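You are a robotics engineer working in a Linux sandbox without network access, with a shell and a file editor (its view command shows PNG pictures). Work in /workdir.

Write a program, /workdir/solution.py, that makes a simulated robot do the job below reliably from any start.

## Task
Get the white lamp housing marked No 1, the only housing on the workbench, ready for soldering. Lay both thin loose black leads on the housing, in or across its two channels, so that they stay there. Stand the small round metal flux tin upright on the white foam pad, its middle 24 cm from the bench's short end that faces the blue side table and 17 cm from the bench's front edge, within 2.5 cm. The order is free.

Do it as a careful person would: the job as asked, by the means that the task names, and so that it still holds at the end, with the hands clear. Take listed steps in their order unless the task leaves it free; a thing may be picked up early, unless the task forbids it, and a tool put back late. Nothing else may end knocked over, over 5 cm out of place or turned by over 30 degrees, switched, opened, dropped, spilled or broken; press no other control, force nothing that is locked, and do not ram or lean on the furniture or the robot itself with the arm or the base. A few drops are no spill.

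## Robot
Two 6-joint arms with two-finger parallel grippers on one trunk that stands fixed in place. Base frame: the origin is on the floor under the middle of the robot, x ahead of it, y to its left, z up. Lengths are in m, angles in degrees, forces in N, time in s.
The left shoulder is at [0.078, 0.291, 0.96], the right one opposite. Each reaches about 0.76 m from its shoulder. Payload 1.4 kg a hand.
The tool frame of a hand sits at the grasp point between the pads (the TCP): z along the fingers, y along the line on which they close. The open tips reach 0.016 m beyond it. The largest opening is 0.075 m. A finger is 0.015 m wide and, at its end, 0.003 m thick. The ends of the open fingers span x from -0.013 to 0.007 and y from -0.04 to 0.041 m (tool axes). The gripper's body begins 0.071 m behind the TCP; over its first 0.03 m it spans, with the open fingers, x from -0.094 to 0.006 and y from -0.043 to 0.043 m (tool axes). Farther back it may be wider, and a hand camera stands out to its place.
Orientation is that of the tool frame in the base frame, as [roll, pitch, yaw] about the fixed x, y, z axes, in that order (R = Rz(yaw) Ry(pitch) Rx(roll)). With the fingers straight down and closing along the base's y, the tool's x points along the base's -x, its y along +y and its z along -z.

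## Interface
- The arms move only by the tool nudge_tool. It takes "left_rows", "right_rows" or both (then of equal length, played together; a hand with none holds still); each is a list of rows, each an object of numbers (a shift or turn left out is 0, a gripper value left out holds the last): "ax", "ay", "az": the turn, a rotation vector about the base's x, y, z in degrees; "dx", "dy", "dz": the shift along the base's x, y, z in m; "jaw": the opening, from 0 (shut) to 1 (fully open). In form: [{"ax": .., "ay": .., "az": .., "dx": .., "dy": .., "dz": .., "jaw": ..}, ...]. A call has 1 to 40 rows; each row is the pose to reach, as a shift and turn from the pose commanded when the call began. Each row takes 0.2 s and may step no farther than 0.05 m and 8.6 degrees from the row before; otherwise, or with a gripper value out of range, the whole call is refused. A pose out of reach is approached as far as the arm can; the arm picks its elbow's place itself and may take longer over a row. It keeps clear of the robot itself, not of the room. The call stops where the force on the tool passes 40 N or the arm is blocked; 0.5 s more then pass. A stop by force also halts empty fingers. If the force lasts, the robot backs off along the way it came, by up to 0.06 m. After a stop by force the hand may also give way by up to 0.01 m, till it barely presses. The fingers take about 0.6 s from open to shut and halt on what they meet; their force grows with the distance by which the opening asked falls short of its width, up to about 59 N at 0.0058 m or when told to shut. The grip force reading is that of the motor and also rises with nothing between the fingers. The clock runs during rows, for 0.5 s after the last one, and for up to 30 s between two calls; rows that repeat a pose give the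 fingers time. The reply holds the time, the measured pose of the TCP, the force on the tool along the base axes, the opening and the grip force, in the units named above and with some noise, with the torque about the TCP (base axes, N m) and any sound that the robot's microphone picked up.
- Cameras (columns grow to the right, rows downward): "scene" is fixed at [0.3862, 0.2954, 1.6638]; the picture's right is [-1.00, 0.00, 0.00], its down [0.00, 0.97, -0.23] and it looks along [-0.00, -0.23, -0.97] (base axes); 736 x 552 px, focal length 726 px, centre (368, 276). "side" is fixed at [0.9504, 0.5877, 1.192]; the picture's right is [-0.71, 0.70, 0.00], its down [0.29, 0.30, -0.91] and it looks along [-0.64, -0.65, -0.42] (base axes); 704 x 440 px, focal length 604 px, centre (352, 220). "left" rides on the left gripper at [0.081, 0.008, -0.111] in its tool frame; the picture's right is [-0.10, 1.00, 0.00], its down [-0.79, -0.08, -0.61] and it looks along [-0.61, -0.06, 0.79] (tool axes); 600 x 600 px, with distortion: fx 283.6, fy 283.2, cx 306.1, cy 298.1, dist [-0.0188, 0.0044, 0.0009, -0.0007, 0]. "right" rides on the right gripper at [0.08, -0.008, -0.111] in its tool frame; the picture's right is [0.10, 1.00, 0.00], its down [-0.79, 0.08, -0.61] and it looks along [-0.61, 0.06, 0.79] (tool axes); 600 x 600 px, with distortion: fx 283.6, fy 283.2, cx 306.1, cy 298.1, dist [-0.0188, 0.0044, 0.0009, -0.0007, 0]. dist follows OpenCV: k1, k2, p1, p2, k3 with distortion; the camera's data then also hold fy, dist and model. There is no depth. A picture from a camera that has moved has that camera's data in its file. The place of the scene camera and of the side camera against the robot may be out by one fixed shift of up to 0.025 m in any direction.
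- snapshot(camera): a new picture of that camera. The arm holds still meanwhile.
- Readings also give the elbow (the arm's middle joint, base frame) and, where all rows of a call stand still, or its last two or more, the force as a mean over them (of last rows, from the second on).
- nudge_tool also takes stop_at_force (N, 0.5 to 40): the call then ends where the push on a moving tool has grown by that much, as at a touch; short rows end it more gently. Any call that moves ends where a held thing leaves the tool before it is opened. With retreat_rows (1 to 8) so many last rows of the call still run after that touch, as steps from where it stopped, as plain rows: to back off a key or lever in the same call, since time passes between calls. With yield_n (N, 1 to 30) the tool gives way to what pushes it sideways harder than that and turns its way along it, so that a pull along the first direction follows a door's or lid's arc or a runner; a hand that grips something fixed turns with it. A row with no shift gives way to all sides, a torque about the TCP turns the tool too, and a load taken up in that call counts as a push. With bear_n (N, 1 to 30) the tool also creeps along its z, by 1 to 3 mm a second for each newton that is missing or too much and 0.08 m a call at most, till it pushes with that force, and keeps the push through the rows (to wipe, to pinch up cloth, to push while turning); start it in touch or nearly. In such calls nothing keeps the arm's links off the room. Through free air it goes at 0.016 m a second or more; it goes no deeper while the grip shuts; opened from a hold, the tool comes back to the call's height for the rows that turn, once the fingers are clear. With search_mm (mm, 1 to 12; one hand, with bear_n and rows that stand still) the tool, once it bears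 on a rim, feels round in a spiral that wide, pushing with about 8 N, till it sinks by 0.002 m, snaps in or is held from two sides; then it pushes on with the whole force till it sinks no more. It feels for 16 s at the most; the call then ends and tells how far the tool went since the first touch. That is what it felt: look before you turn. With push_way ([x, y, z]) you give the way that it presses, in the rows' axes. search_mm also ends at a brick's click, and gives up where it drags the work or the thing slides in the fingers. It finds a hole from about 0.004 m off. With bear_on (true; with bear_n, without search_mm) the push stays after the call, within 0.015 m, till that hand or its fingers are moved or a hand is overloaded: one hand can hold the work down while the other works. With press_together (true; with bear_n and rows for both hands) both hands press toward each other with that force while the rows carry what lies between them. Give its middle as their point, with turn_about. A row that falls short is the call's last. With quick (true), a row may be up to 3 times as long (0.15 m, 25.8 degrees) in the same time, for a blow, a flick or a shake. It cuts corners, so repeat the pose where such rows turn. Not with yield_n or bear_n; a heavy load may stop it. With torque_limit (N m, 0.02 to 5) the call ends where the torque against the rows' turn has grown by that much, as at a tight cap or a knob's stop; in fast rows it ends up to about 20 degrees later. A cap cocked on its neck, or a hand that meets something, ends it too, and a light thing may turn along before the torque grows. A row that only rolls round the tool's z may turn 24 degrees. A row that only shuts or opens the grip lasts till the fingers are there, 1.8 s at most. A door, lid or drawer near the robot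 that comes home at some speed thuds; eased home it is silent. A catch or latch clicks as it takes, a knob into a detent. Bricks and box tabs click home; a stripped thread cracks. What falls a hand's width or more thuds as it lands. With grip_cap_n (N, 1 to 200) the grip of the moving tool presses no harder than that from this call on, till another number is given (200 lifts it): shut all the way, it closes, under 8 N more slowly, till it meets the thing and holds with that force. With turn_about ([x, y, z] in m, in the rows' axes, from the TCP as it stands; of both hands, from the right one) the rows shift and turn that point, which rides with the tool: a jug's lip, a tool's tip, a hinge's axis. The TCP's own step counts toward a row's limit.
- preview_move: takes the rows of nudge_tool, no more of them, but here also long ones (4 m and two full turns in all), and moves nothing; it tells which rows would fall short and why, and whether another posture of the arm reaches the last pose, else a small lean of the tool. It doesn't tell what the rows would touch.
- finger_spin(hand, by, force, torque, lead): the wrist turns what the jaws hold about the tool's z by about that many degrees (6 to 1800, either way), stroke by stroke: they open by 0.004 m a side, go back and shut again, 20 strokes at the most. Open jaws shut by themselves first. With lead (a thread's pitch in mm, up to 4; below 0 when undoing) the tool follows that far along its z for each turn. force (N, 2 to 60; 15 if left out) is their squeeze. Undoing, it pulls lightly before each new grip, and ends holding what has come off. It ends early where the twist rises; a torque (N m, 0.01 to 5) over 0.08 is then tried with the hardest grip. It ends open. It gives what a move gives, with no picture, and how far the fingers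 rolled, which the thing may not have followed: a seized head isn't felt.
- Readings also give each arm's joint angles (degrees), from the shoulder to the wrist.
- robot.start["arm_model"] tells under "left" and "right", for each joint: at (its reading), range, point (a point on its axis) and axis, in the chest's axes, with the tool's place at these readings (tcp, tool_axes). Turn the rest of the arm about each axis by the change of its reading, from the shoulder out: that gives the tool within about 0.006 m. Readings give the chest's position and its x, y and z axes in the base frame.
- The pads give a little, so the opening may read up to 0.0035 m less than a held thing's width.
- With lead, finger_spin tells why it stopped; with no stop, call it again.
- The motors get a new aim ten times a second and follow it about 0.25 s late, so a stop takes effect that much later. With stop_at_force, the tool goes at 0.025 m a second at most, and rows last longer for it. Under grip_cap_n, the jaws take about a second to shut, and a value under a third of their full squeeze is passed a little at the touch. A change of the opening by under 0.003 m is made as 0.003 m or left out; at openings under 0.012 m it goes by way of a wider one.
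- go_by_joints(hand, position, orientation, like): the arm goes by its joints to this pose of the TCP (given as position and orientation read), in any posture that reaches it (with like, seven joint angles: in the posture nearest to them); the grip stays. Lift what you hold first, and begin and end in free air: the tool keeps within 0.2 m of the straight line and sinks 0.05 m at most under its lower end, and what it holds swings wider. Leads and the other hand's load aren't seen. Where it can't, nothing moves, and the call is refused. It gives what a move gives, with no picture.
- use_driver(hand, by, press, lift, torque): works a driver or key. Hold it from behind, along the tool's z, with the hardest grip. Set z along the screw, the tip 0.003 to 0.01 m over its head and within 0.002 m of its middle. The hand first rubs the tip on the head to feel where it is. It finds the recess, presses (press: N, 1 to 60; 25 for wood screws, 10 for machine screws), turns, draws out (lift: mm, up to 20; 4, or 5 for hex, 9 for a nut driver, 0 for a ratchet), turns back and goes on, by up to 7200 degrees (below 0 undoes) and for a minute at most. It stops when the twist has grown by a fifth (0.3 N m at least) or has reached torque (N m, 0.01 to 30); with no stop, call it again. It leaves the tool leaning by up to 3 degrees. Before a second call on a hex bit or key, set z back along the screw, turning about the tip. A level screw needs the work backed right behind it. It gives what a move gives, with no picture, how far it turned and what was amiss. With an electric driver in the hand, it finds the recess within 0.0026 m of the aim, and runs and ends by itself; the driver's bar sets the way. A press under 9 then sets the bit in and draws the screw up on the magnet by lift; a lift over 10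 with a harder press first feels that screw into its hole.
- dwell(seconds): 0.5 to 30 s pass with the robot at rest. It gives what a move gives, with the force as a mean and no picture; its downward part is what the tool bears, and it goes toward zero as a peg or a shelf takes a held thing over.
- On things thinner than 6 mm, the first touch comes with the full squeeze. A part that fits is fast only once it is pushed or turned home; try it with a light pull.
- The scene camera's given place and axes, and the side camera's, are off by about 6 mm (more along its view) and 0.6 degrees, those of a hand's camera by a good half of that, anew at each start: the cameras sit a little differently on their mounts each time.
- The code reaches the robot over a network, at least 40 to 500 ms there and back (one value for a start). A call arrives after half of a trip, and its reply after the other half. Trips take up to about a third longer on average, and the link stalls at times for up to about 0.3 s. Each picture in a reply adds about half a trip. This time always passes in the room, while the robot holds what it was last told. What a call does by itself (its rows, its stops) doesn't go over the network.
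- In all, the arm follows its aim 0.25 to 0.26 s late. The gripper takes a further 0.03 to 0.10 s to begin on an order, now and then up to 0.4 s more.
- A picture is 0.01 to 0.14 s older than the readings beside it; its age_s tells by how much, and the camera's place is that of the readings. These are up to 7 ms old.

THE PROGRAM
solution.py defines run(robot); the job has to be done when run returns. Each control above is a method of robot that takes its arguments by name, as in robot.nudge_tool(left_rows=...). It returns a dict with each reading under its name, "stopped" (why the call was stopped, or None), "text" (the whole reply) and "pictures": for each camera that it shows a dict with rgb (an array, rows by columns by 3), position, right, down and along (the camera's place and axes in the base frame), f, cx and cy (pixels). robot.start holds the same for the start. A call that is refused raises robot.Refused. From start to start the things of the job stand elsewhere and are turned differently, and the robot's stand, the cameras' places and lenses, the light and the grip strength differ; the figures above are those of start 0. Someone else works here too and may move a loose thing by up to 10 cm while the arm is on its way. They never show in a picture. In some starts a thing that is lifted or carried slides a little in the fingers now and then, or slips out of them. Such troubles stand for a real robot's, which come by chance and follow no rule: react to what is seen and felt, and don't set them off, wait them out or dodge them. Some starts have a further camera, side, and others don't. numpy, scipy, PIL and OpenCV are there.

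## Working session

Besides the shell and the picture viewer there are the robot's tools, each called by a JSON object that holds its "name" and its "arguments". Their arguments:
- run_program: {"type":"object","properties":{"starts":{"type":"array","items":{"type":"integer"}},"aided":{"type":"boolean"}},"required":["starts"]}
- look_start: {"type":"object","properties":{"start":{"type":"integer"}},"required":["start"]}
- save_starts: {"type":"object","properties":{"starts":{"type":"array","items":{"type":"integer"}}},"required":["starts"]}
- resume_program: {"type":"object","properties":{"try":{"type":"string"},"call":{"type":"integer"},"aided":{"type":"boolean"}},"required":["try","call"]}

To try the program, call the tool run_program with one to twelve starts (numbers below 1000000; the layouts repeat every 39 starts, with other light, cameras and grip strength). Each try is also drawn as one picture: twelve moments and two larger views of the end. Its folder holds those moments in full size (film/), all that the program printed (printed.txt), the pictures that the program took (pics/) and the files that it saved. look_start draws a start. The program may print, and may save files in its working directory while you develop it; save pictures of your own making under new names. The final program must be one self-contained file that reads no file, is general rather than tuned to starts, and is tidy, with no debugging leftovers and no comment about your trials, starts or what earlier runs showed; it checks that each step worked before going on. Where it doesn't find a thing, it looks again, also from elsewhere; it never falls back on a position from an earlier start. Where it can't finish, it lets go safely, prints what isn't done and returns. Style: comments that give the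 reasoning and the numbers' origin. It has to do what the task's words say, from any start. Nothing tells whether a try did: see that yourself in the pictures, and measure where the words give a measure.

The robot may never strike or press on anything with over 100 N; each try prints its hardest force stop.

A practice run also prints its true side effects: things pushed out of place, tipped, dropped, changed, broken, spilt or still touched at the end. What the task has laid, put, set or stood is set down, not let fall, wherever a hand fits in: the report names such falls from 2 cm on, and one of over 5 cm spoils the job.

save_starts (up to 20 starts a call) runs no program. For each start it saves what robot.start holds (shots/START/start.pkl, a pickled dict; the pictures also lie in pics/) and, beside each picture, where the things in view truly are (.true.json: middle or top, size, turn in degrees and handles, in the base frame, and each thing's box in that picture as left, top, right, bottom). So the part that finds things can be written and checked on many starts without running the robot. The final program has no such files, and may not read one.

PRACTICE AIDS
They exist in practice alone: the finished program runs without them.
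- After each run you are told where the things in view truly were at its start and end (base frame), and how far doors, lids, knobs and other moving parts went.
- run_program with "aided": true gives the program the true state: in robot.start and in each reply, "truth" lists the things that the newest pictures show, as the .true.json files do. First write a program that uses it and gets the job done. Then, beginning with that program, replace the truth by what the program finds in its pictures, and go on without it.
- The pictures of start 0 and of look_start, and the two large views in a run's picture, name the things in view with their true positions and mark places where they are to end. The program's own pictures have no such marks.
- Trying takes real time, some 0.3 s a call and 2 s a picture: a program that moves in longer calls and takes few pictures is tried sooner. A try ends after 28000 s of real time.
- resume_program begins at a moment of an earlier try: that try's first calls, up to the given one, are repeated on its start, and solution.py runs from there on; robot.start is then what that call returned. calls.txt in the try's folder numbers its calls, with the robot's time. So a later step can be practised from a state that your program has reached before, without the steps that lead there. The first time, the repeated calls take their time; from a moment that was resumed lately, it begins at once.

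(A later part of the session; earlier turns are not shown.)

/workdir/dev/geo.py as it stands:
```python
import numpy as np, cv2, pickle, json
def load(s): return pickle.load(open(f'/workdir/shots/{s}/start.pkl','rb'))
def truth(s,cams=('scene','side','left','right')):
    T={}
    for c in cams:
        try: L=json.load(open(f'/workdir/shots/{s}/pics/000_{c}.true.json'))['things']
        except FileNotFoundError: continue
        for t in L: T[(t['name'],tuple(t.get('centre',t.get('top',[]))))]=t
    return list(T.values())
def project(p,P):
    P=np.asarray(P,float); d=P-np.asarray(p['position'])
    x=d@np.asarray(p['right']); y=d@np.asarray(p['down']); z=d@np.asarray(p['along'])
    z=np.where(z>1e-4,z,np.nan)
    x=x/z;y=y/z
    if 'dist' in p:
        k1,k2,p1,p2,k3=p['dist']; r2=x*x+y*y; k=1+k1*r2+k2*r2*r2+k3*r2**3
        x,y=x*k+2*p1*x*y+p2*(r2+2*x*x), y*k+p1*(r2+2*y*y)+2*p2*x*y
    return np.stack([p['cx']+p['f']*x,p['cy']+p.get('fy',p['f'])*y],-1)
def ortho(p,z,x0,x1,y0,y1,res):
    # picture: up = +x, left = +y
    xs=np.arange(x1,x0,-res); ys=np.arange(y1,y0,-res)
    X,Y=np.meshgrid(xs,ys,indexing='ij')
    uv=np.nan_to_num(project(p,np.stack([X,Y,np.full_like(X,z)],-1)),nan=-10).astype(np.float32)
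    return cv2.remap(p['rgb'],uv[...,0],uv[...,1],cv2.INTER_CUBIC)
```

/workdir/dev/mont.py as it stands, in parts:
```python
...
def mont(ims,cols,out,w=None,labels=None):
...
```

View /workdir/view/orth0.png

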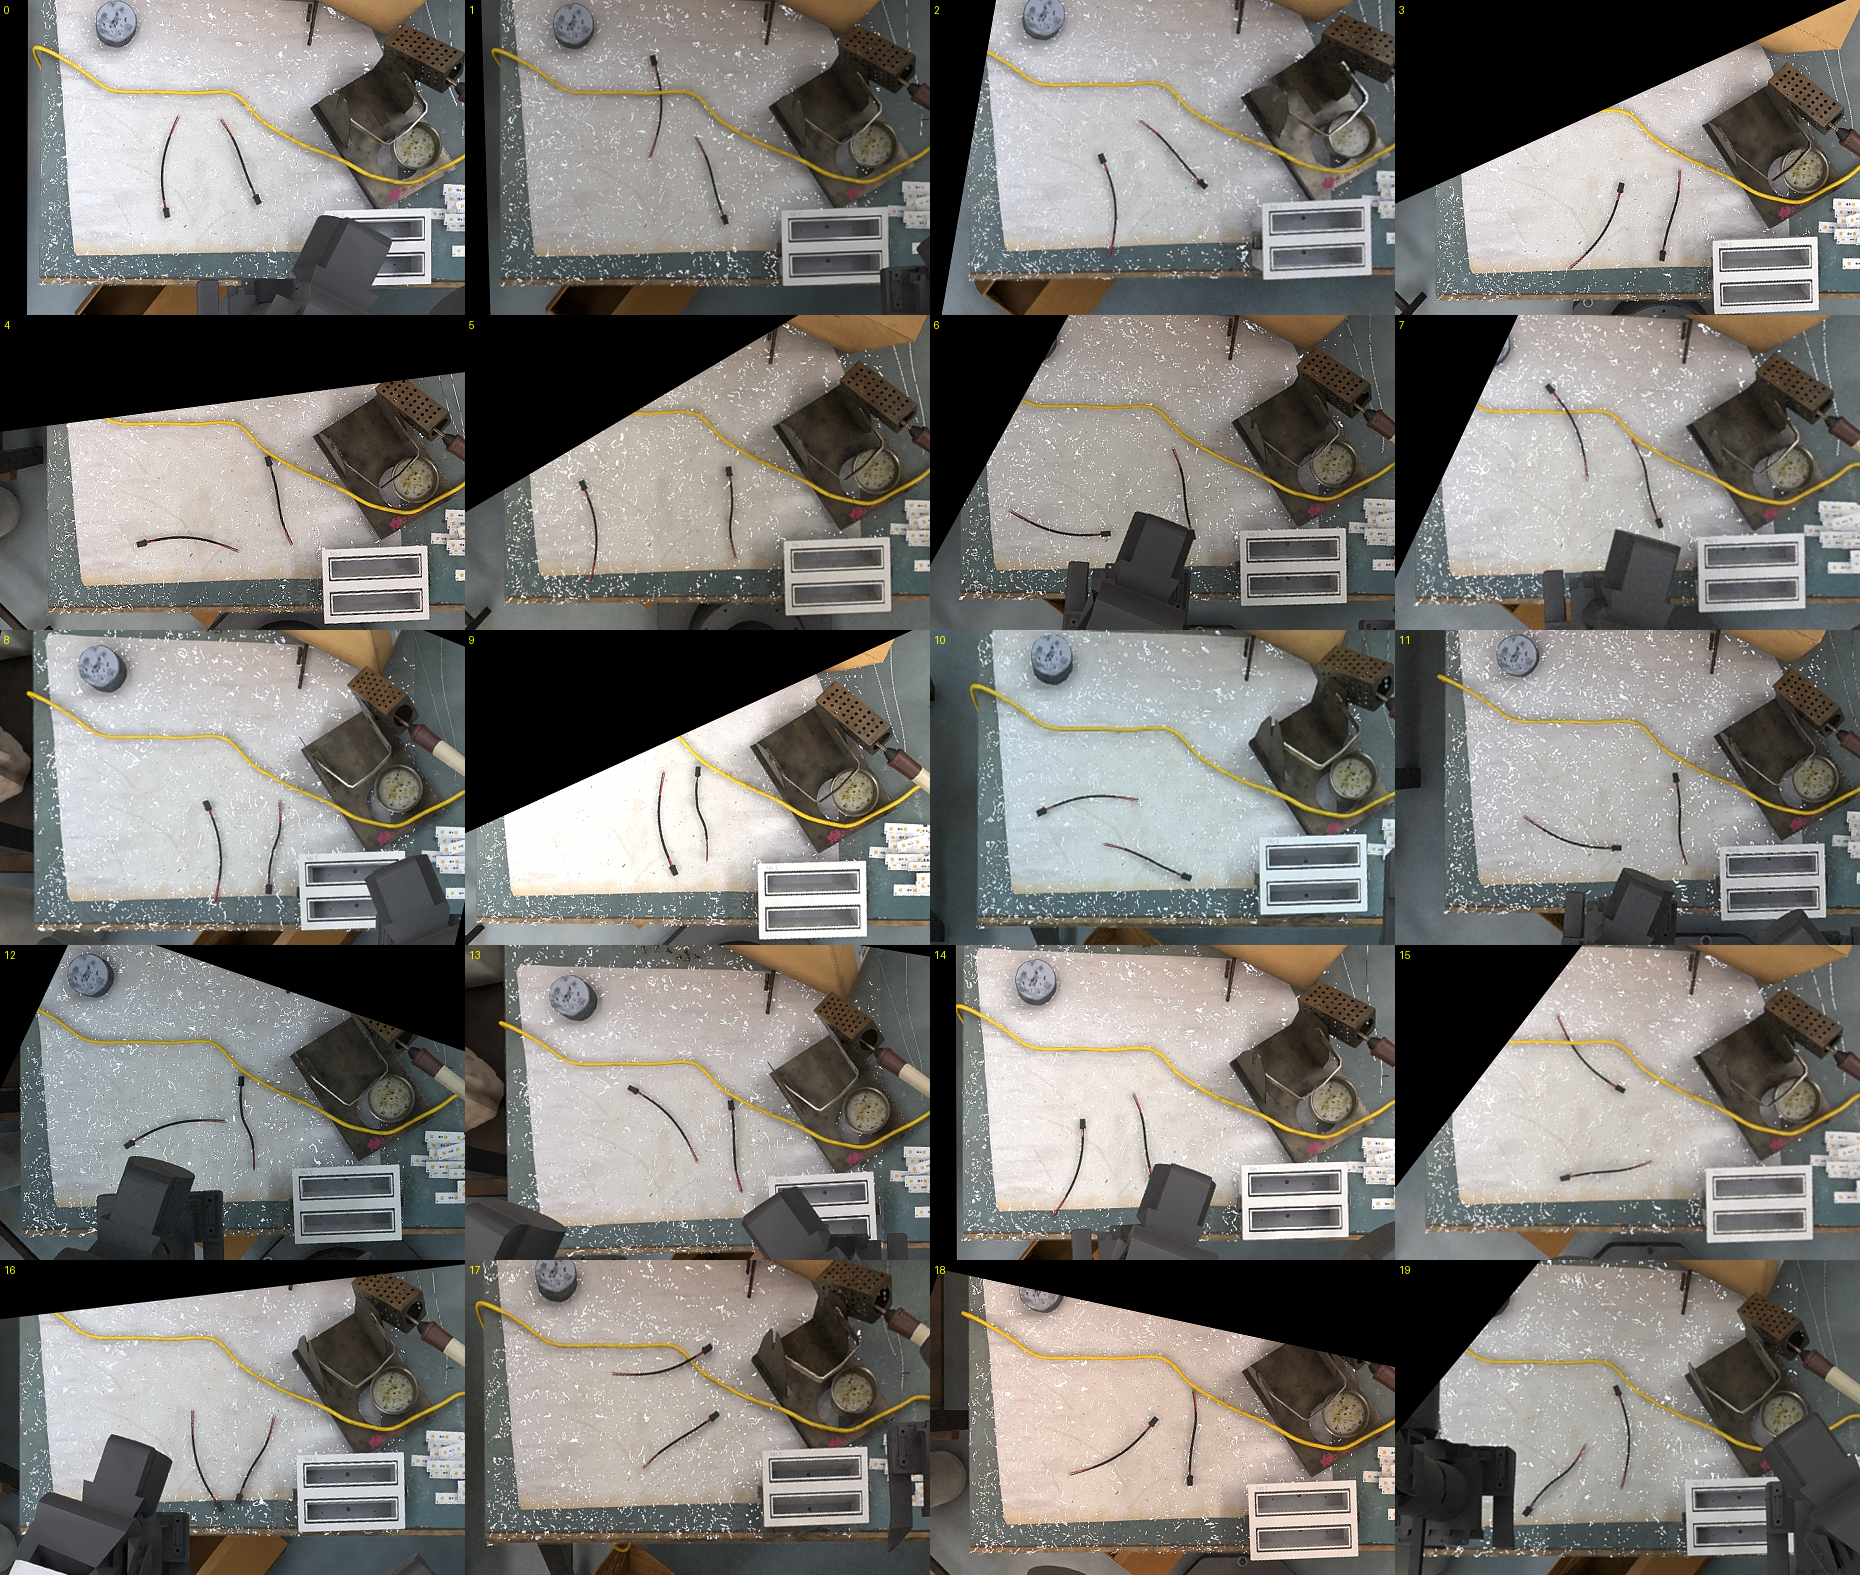

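View /workdir/view/orth20.png

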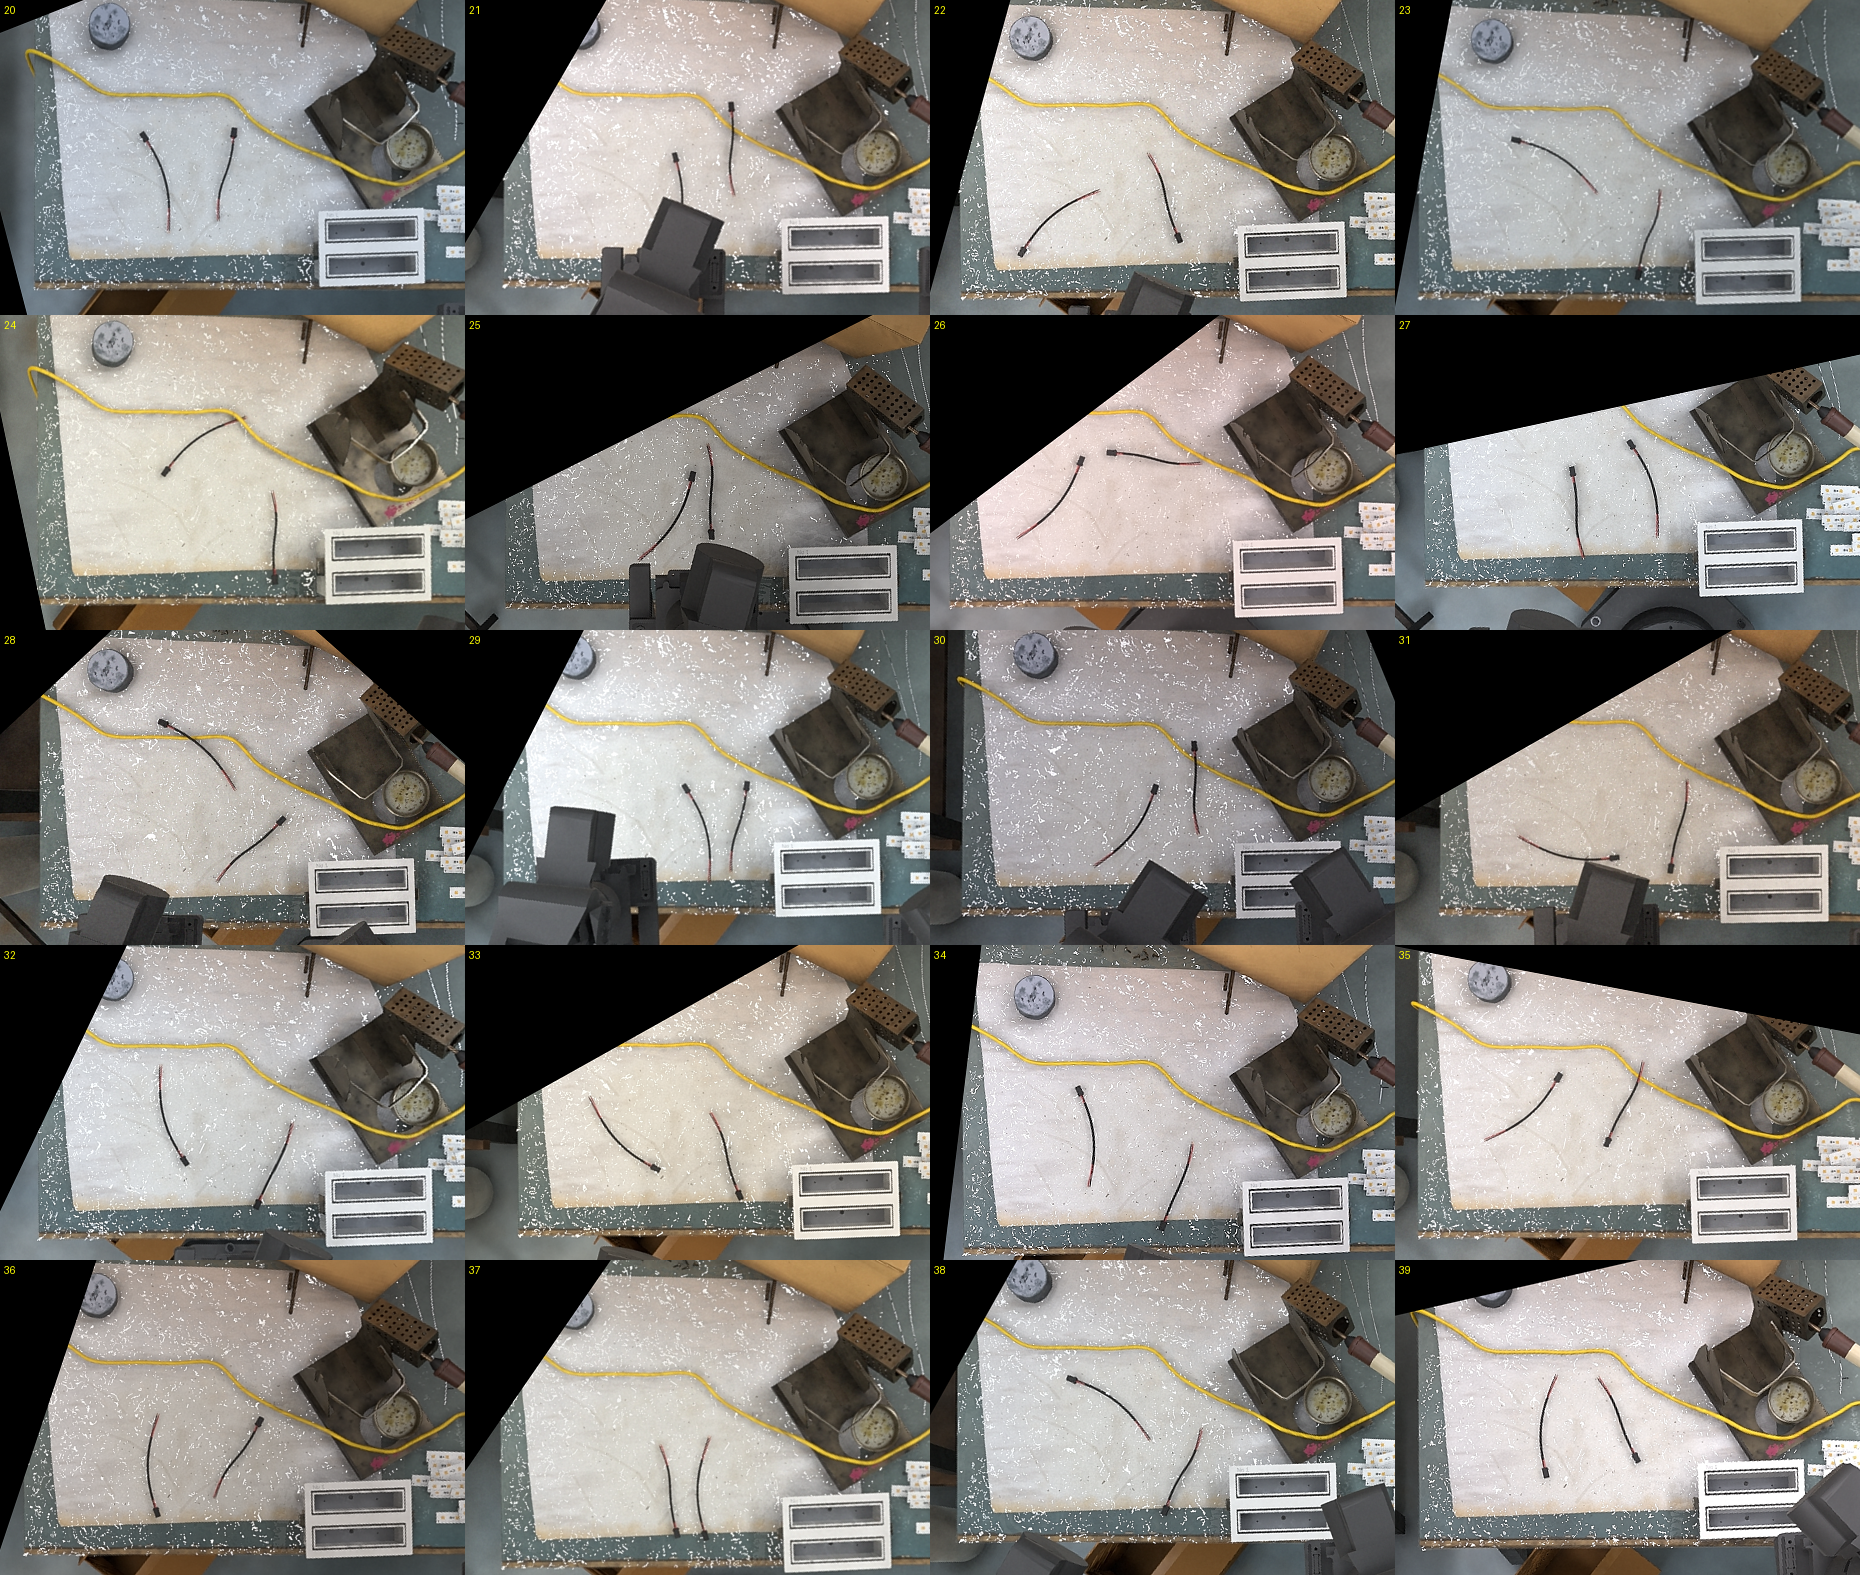

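```bash
cd /workdir; cat > dev/zoom.py <<'E'
import sys; sys.path.insert(0,'dev')
from geo import *; from mont import mont; from PIL import Image
ims=[];lab=[]
for s,c in [(0,'side'),(1,'side'),(2,'side'),(3,'side'),(4,'side'),(8,'side'),(10,'side'),(13,'side'),(17,'side'),(8,'scene'),(3,'scene'),(17,'scene')]:
    d=load(s); T=truth(s); h=[t for t in T if t['name']=='flux tin'][0]['centre']
    p=d['pictures'][c]; u,v=project(p,np.array(h)+[0.02,0,0.03]); r=int(0.14*p['f']/np.linalg.norm(p['position']-h))
    ims.append(Image.fromarray(p['rgb']).crop((int(u-r),int(v-r),int(u+r),int(v+r))).resize((450,450),Image.BICUBIC)); lab.append(f"{s} {c} {np.round(p['position']-h,2)}")
mont(ims,4,'view/z.png',labels=lab)
mont([Image.fromarray(load(s)['pictures']['side']['rgb']) for s in range(1,10)],3,'view/side.png',w=600,labels=list(range(1,10)))
E
python3 dev/zoom.py
```

```text
(no output)
```

View /workdir/view/z.png

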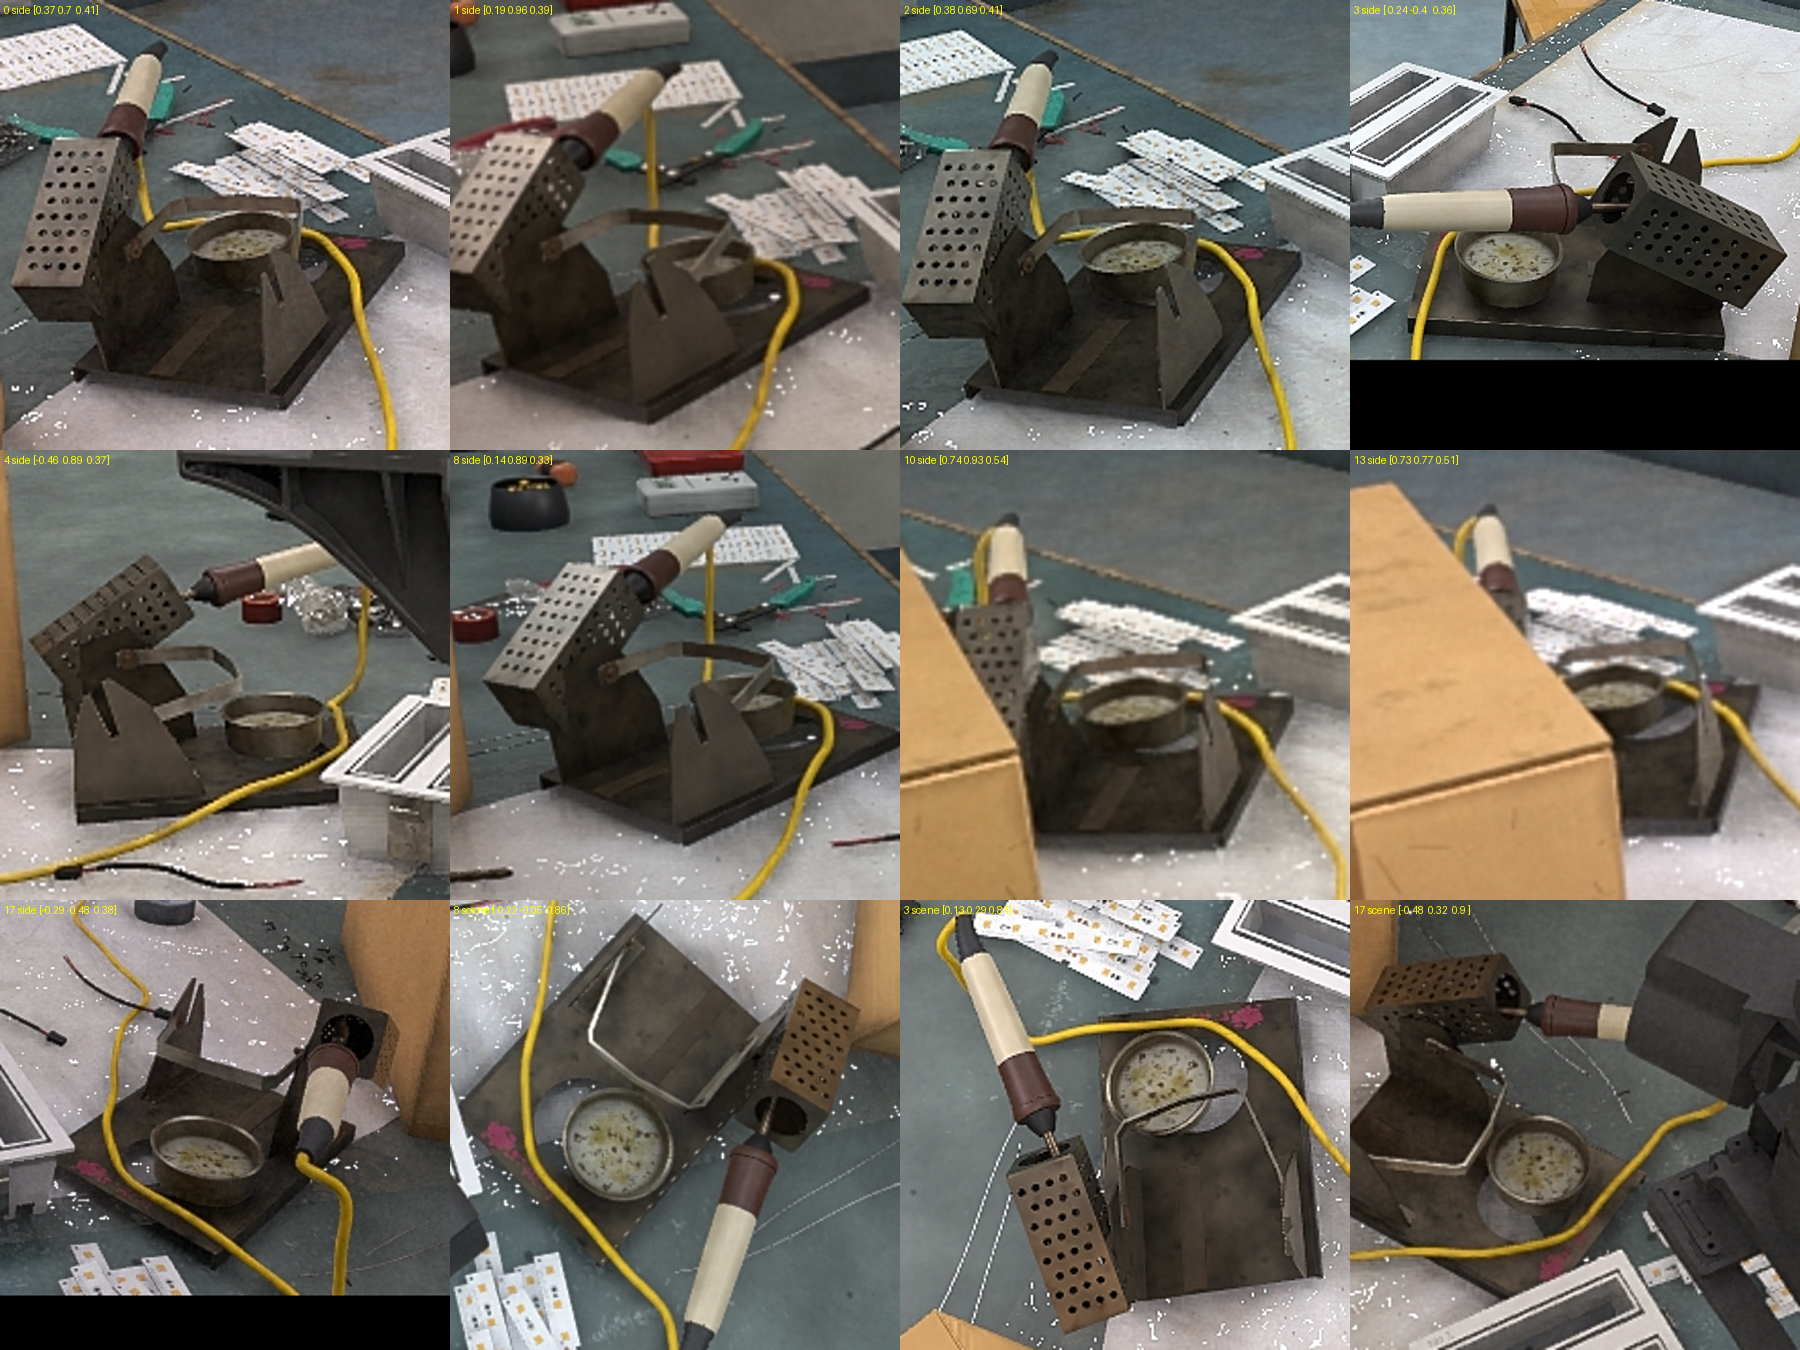

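View /workdir/view/side.png

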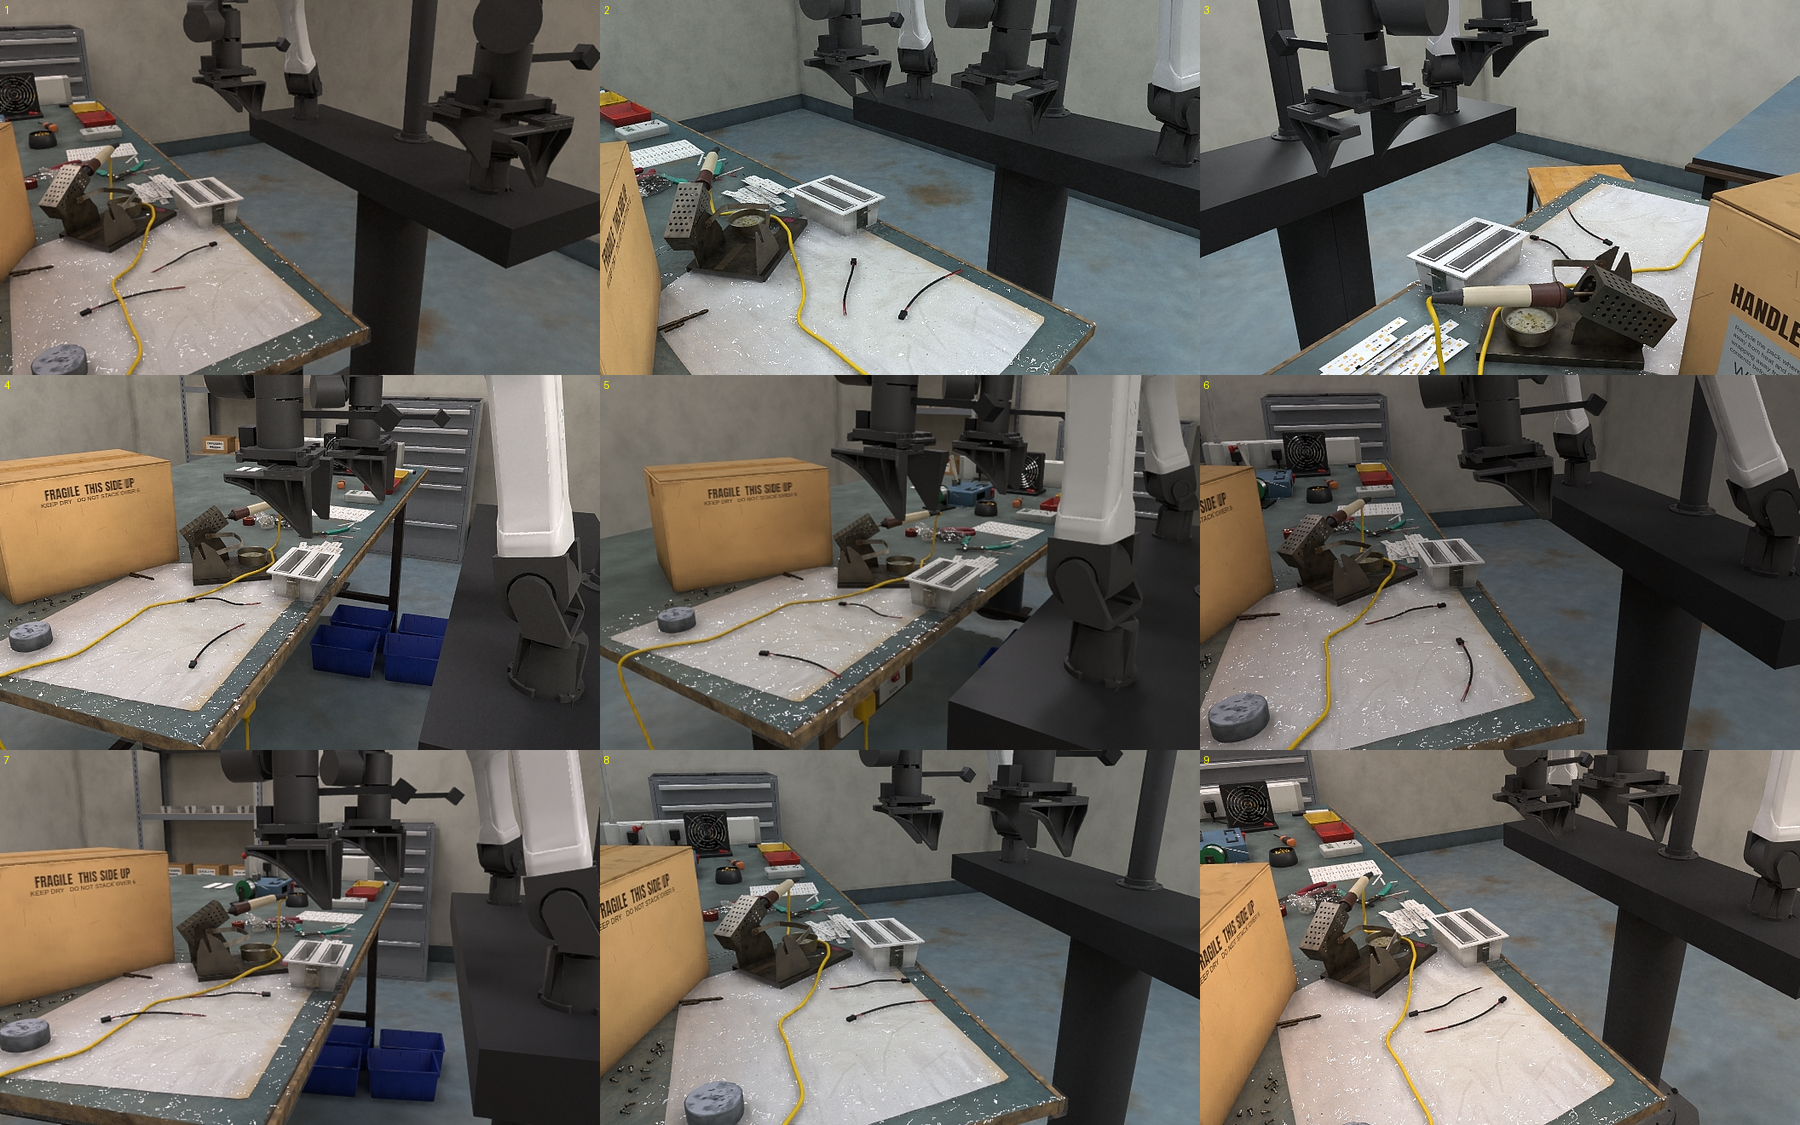

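```bash
cd /workdir; cat > dev/kin.py <<'E'
import numpy as np
from scipy.spatial.transform import Rotation as Rot
def rotm(a,deg):
    t=np.radians(deg); K=np.array([[0,-a[2],a[1]],[a[2],0,-a[0]],[-a[1],a[0],0]])
    return np.eye(3)+np.sin(t)*K+(1-np.cos(t))*K@K
class Arm:
    def __init__(s,m,chest):
        s.idx=[i for i in range(7) if m['range'][i][1]>m['range'][i][0]]
        s.at=np.array(m['at'])[s.idx]; s.rng=np.array(m['range'])[s.idx]
        s.pt=np.array(m['point'])[s.idx]+chest; s.ax=np.array(m['axis'])[s.idx]; s.ax/=np.linalg.norm(s.ax,axis=1)[:,None]
        s.tcp=np.array(m['tcp'])+chest; s.R=np.array(m['tool_axes']).T
    def fk(s,q,full=False):
        R=np.eye(3);t=np.zeros(3);P=[];A=[]
        for i in range(6):
            P.append(R@s.pt[i]+t);A.append(R@s.ax[i])
            Ri=rotm(s.ax[i],q[i]-s.at[i]); t=t+R@(s.pt[i]-Ri@s.pt[i]); R=R@Ri
        if full: return R@s.tcp+t,R@s.R,np.array(P),np.array(A)
        return R@s.tcp+t,R@s.R
    def ik(s,p,R,q0=None,margin=0):
        q=(s.at if q0 is None else q0).copy()
        for it in range(60):
            pp,RR,P,A=s.fk(q,True)
            e=np.r_[p-pp,0.2*Rot.from_matrix(R@RR.T).as_rotvec()]
            if np.linalg.norm(e)<2e-4: return q,True
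            J=np.r_[np.cross(A,pp-P).T,0.2*A.T]
            dq=np.degrees(J.T@np.linalg.solve(J@J.T+1e-4*np.eye(6),e)); dq*=min(1,25/np.abs(dq).max())
            q=np.clip(q+dq,s.rng[:,0]+margin,s.rng[:,1]-margin)
        return q,False
DOWN=np.diag([-1.,1,-1])
def tool(yaw,lean=0,side=0):
    return rotm([0,0,1],yaw)@rotm([1,0,0],side)@rotm([0,1,0],-lean)@DOWN
if __name__=='__main__':
    import pickle
    d=pickle.load(open('/workdir/shots/0/start.pkl','rb'))
    L=Arm(d['arm_model']['left'],np.array(d['chest position'])); Rr=Arm(d['arm_model']['right'],np.array(d['chest position']))
    np.set_printoptions(precision=3,suppress=True)
    print(L.fk(np.array([0,0,90,90,90,0.]),True))
    print(L.fk(np.array([0,90,0,0,90,0.]),True))
    for z in (0.77,0.82,0.9):
      for yaw in (0,45,90):
        out=[]
        for lean in (0,10,20,30,40,50,60,70):
            r=0.35;q=None
            while True:
                Rt=rotm([0,1,0],-lean)@tool(yaw)
                q2,ok=L.ik(np.array([0.06+r,0.3,z]),Rt,q,3)
                if not ok: break
                q=q2;r+=0.005
            out.append(round(r-0.005,3))
        print(z,yaw,out)
E
python3 dev/kin.py
```

```text
(array([0.281, 0.3  , 1.044]), array([[-1.,  0., -0.],
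       [ 0.,  1.,  0.],
       [ 0.,  0., -1.]]), array([[0.06 , 0.3  , 0.919],
       [0.08 , 0.3  , 0.96 ],
       [0.08 , 0.3  , 1.224],
       [0.325, 0.3  , 1.284],
       [0.365, 0.3  , 1.21 ],
       [0.325, 0.3  , 1.175]]), array([[ 0.,  0., -1.],
       [ 0.,  1.,  0.],
       [ 0.,  1., -0.],
       [ 0.,  1.,  0.],
       [ 1., -0.,  0.],
       [ 0., -0.,  1.]]))
(array([0.829, 0.3  , 0.976]), array([[-0., -0.,  1.],
       [ 0.,  1.,  0.],
       [-1.,  0., -0.]]), array([[0.06 , 0.3  , 0.919],
       [0.08 , 0.3  , 0.96 ],
       [0.344, 0.3  , 0.96 ],
       [0.589, 0.3  , 1.02 ],
       [0.663, 0.3  , 1.06 ],
       [0.698, 0.3  , 1.02 ]]), array([[ 0.,  0., -1.],
       [ 0.,  1.,  0.],
       [ 0.,  1.,  0.],
       [ 0.,  1., -0.],
       [-0.,  0.,  1.],
       [-1., -0.,  0.]]))
0.77 0 [0.49, 0.53, 0.575, 0.615, 0.655, 0.69, 0.72, 0.345]
0.77 45 [0.5, 0.54, 0.585, 0.625, 0.665, 0.695, 0.725, 0.345]
0.77 90 [0.53, 0.57, 0.615, 0.65, 0.685, 0.715, 0.345, 0.345]
0.82 0 [0.48, 0.52, 0.565, 0.61, 0.65, 0.69, 0.72, 0.745]
0.82 45 [0.49, 0.535, 0.575, 0.62, 0.66, 0.695, 0.725, 0.345]
0.82 90 [0.52, 0.565, 0.605, 0.65, 0.685, 0.715, 0.74, 0.345]
0.9 0 [0.445, 0.5, 0.54, 0.585, 0.63, 0.675, 0.71, 0.74]
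0.9 45 [0.46, 0.51, 0.555, 0.6, 0.645, 0.685, 0.72, 0.745]
0.9 90 [0.49, 0.545, 0.585, 0.63, 0.67, 0.71, 0.735, 0.76]
```

```bash
cd /workdir; cat > dev/exphead.py <<'E'
import numpy as np, pickle
from scipy.spatial.transform import Rotation as Rot
np.set_printoptions(precision=4,suppress=True,linewidth=160)
def rotm(a,deg): return Rot.from_rotvec(np.array(a,float)*np.radians(deg)).as_matrix()
DOWN=np.diag([-1.,1,-1])
def tool(yaw,lean=0,side=0): return rotm([0,0,1],yaw)@rotm([1,0,0],side)@rotm([0,1,0],-lean)@DOWN
class H:
    def __init__(s,robot):
        s.r=robot; s.last=robot.start; s.log=[]
        s.cmd={h:s.pose(h) for h in ('left','right')}
    def pose(s,h): return np.array(s.last[h+'_position']),Rot.from_euler('xyz',s.last[h+'_orientation'],degrees=True).as_matrix()
    def upd(s,r,tag=''):
        s.last={**s.last,**r}; s.log.append((tag,r)); return r
    def go(s,h,p,R=None,jaw=None,step=0.03,tag='',**kw):
        p0,R0=s.cmd[h]; R=R0 if R is None else R; p=np.array(p,float)
        d=p-p0; rv=np.degrees(Rot.from_matrix(R@R0.T).as_rotvec())
        n=max(1,int(np.ceil(max(np.linalg.norm(d)/step,np.linalg.norm(rv)/8))))
        rows=[dict(zip(('dx','dy','dz','ax','ay','az'),map(float,np.r_[d,rv]*(i+1)/n))) for i in range(n)]
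        if jaw is not None:
            for r in rows: r['jaw']=jaw
        r=s.upd(s.r.nudge_tool(**{h+'_rows':rows},**kw),tag); s.cmd[h]=(p,R)
        pm,Rm=s.pose(h)
        print(tag,h,'t',r['time_s'],'cmd',p,'err',(pm-p)*1000,'rot',np.degrees(Rot.from_matrix(Rm@R.T).as_rotvec()).round(1),'F',r[h+'_force'],'open',r[h+'_opening'],r[h+'_grasp_force'],'stop',r['stopped'],'pics',list(r['pictures']))
        return r
    def snap(s,c,tag=''): return s.upd(s.r.snapshot(camera=c),tag)
    def save(s): pickle.dump(s.log,open('log.pkl','wb'))
E
cat dev/exphead.py > solution.py; cat >> solution.py <<'E'
def run(robot):
    h=H(robot)
    r=h.go('right',[0.30,-0.35,1.0],tool(0)); print(r['text']); print(list(r))
    h.go('left',[0.30,0.50,1.0],tool(0))
    r=h.snap('scene'); print(r['text']); print(list(r))
    h.go('left',[0.50,0.2,0.95],tool(0,15)); h.snap('left')
    h.go('left',[0.50,0.2,0.87],tool(0,15)); h.snap('left')
    h.go('left',[0.55,0.22,0.81],tool(0,15),jaw=0.4); h.snap('left'); h.snap('side')
    h.go('left',[0.50,0.2,0.95],tool(0,15),jaw=1)
    h.go('left',[0.45,0.0,0.92],tool(-30,15)); h.snap('left')
    h.go('left',[0.55,0.2,1.1],tool(0,88)); h.snap('scene'); h.snap('side')
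    h.go('left',[0.55,0.2,1.1],rotm([1,0,0],90)@tool(0,88)); h.snap('scene'); h.snap('side')
    h.go('left',[0.55,0.2,1.1],tool(0,88))
    h.go('left',[0.30,0.50,1.0],tool(0))
    h.go('right',[0.52,-0.14,0.95],tool(20,25)); h.snap('right')
    h.go('right',[0.54,-0.125,0.88],tool(20,25)); h.snap('right'); h.snap('side');h.snap('scene')
    h.go('right',[0.52,-0.14,0.95],tool(20,25))
    h.save()
E
```

```text
(no output)
```

{"name": "run_program", "arguments": {"starts": [0], "aided": true}}

```text
start 0: the program ran to its end; ended at 35 s after 28 calls; force stops 0; side effects: none; picture: runs/003_start0/film.png
truly, at the start (base frame, m): connector lead middle [0.565, 0.125, 0.767], turned 47.0 degrees; lamp housing middle [0.444, -0.05, 0.786], turned -88.0 degrees; connector lead middle [0.558, 0.222, 0.764], turned -4.0 degrees; flux tin middle [0.582, -0.109, 0.783], turned -70.0 degrees; white foam pad top [0.56, 0.21, 0.762], turned -90.0 degrees; led strip middle [0.443, -0.23, 0.761], turned -90.0 degrees; led strip middle [0.492, -0.196, 0.761], turned 87.0 degrees; led strip middle [0.478, -0.222, 0.762], turned -91.0 degrees; led strip middle [0.487, -0.217, 0.766], turned -90.0 degrees; led strip middle [0.452, -0.26, 0.763], turned 94.0 degrees; led strip middle [0.461, -0.261, 0.764], turned -88.0 degrees; led strip middle [0.478, -0.248, 0.766], turned -90.0 degrees; led strip middle [0.503, -0.221, 0.763], turned 89.0 degrees; led strip middle [0.516, -0.219, 0.761], turned -90.0 degrees; led strip middle [0.526, -0.216, 0.763], turned -92.0 degrees; led strip middle [0.518, -0.231, 0.765], turned 106.0 degrees
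truly, at the end (base frame, m): connector lead middle [0.565, 0.125, 0.767], turned 47.0 degrees; lamp housing middle [0.444, -0.05, 0.786], turned -88.0 degrees; connector lead middle [0.558, 0.222, 0.764], turned -4.0 degrees; flux tin middle [0.582, -0.109, 0.783], turned -70.0 degrees; white foam pad top [0.56, 0.21, 0.762], turned -90.0 degrees; soldering iron middle [0.626, -0.15, 0.861], turned 52.0 degrees; led strip middle [0.492, -0.196, 0.761], turned 87.0 degrees; led strip middle [0.526, -0.216, 0.763], turned -92.0 degrees; led strip middle [0.487, -0.217, 0.766], turned -90.0 degrees; soldering iron stand middle [0.617, -0.079, 0.821], turned -57.0 degrees; led strip middle [0.503, -0.221, 0.763], turned 89.0 degrees; led strip middle [0.516, -0.219, 0.761], turned -90.0 degrees; led strip middle [0.518, -0.231, 0.765], turned 106.0 degrees; led strip middle [0.478, -0.222, 0.762], turned -91.0 degrees; led strip middle [0.478, -0.248, 0.766], turned -90.0 degrees; insulation scrap middle [0.624, -0.193, 0.761], turned -87.0 degrees
truly, parts that move: wire stripper handle turns from 38 (shut) to 0 (open) degrees: -0 at the start, -0 to -0 on the way, -0 at the end
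-0.05, -0.06]
right_opening: 0.0749
right_grasp_force: 0.0
right_joint angles: [-10.2, 3.1, 0.0, 96.9, 79.6, 90.4, -10.0]
right_elbow: [0.0942, -0.306, 1.224]
right joints allow a turn about the tool's z of: [130.0, -110.0]
chest position: [0.0001, 0.0, 0.96]
chest axes: [[1.0, 0.0, 0.0], [0.0, 1.0, 0.0], [0.0, 0.0, 1.0]]
['stopped', 'text', 'time_s', 'left_position', 'left_orientation', 'left_force', 'left_wrist_torque', 'left_opening', 'left_grasp_force', 'left_joint angles', 'left_elbow', 'right_position', 'right_orientation', 'right_force', 'right_wrist_torque', 'right_opening', 'right_grasp_force', 'right_joint angles', 'right_elbow', "right joints allow a turn about the tool's z of", 'chest position', 'chest axes', 'truth', 'pictures']
 left t 5.6 cmd [0.3 0.5 1. ] err [-1.7  0.4  0.5] rot [ 0.6 -0.2  0. ] F [-5.4, -4.1, -2.6] open 0.0749 0.1 stop None pics []
taken
['stopped', 'text', 'taken', 'truth', 'pictures']
 left t 9.0 cmd [0.5  0.2  0.95] err [-1.3 -0.3  4.5] rot [-0.5 -0.5 -0.3] F [-11.6, 2.1, -4.0] open 0.0749 0.1 stop None pics []
 left t 10.4 cmd [0.5  0.2  0.87] err [ 0.9 -1.1  8.3] rot [-0.7 -1.  -0.3] F [4.4, -1.1, 2.5] open 0.0749 0.1 stop None pics []
 left t 11.9 cmd [0.55 0.22 0.81] err [ 2.1 -1.7  6.4] rot [ 0.2 -0.8  0.2] F [0.4, -0.3, 0.3] open 0.0299 0.0 stop None pics []
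 left t 13.8 cmd [0.5  0.2  0.95] err [ 0.7  2.7 -8.6] rot [-0.2  0.9  0. ] F [1.4, 1.7, -1.3] open 0.0746 0.1 stop None pics []
 left t 15.8 cmd [0.45 0.   0.92] err [ 2.3 -0.2  5.5] rot [-0.5 -0.6  0.5] F [-9.8, 8.4, -3.6] open 0.0746 0.1 stop None pics []
 left t 18.6 cmd [0.55 0.2  1.1 ] err [ 2.8 -2.9 -2.3] rot [ 0.   0.5 -0.3] F [3.2, -2.4, -0.6] open 0.0746 0.1 stop None pics []
 left t 21.9 cmd [0.55 0.2  1.1 ] err [0.  1.3 4.8] rot [-0.4 -0.4 -0.2] F [-0.6, 0.8, 2.7] open 0.0746 0.1 stop None pics []
 left t 25.3 cmd [0.55 0.2  1.1 ] err [ 1.8 -1.2 -3.5] rot [ 0.4  0.3 -0. ] F [2.3, -0.1, 1.4] open 0.0746 0.1 stop None pics []
 left t 28.7 cmd [0.3 0.5 1. ] err [ 0.4 -1.5  1.1] rot [ 0.1 -0.5  0.1] F [-5.6, -5.7, -3.4] open 0.0746 0.1 stop None pics []
 right t 31.5 cmd [ 0.52 -0.14  0.95] err [-3.1 -0.8  2.5] rot [ 0.1  0.2 -0.2] F [-11.2, -3.5, -3.9] open 0.0749 0.1 stop None pics []
 right t 33.0 cmd [ 0.54  -0.125  0.88 ] err [ 1.5 -1.4  8. ] rot [ 0.2 -0.7  0.2] F [0.2, -1.0, 3.2] open 0.0749 0.0 stop None pics []
 right t 34.6 cmd [ 0.52 -0.14  0.95] err [-0.5  1.7 -7.9] rot [-0.4  0.7 -0. ] F [0.6, 0.7, -2.0] open 0.0749 0.0 stop None pics []
```

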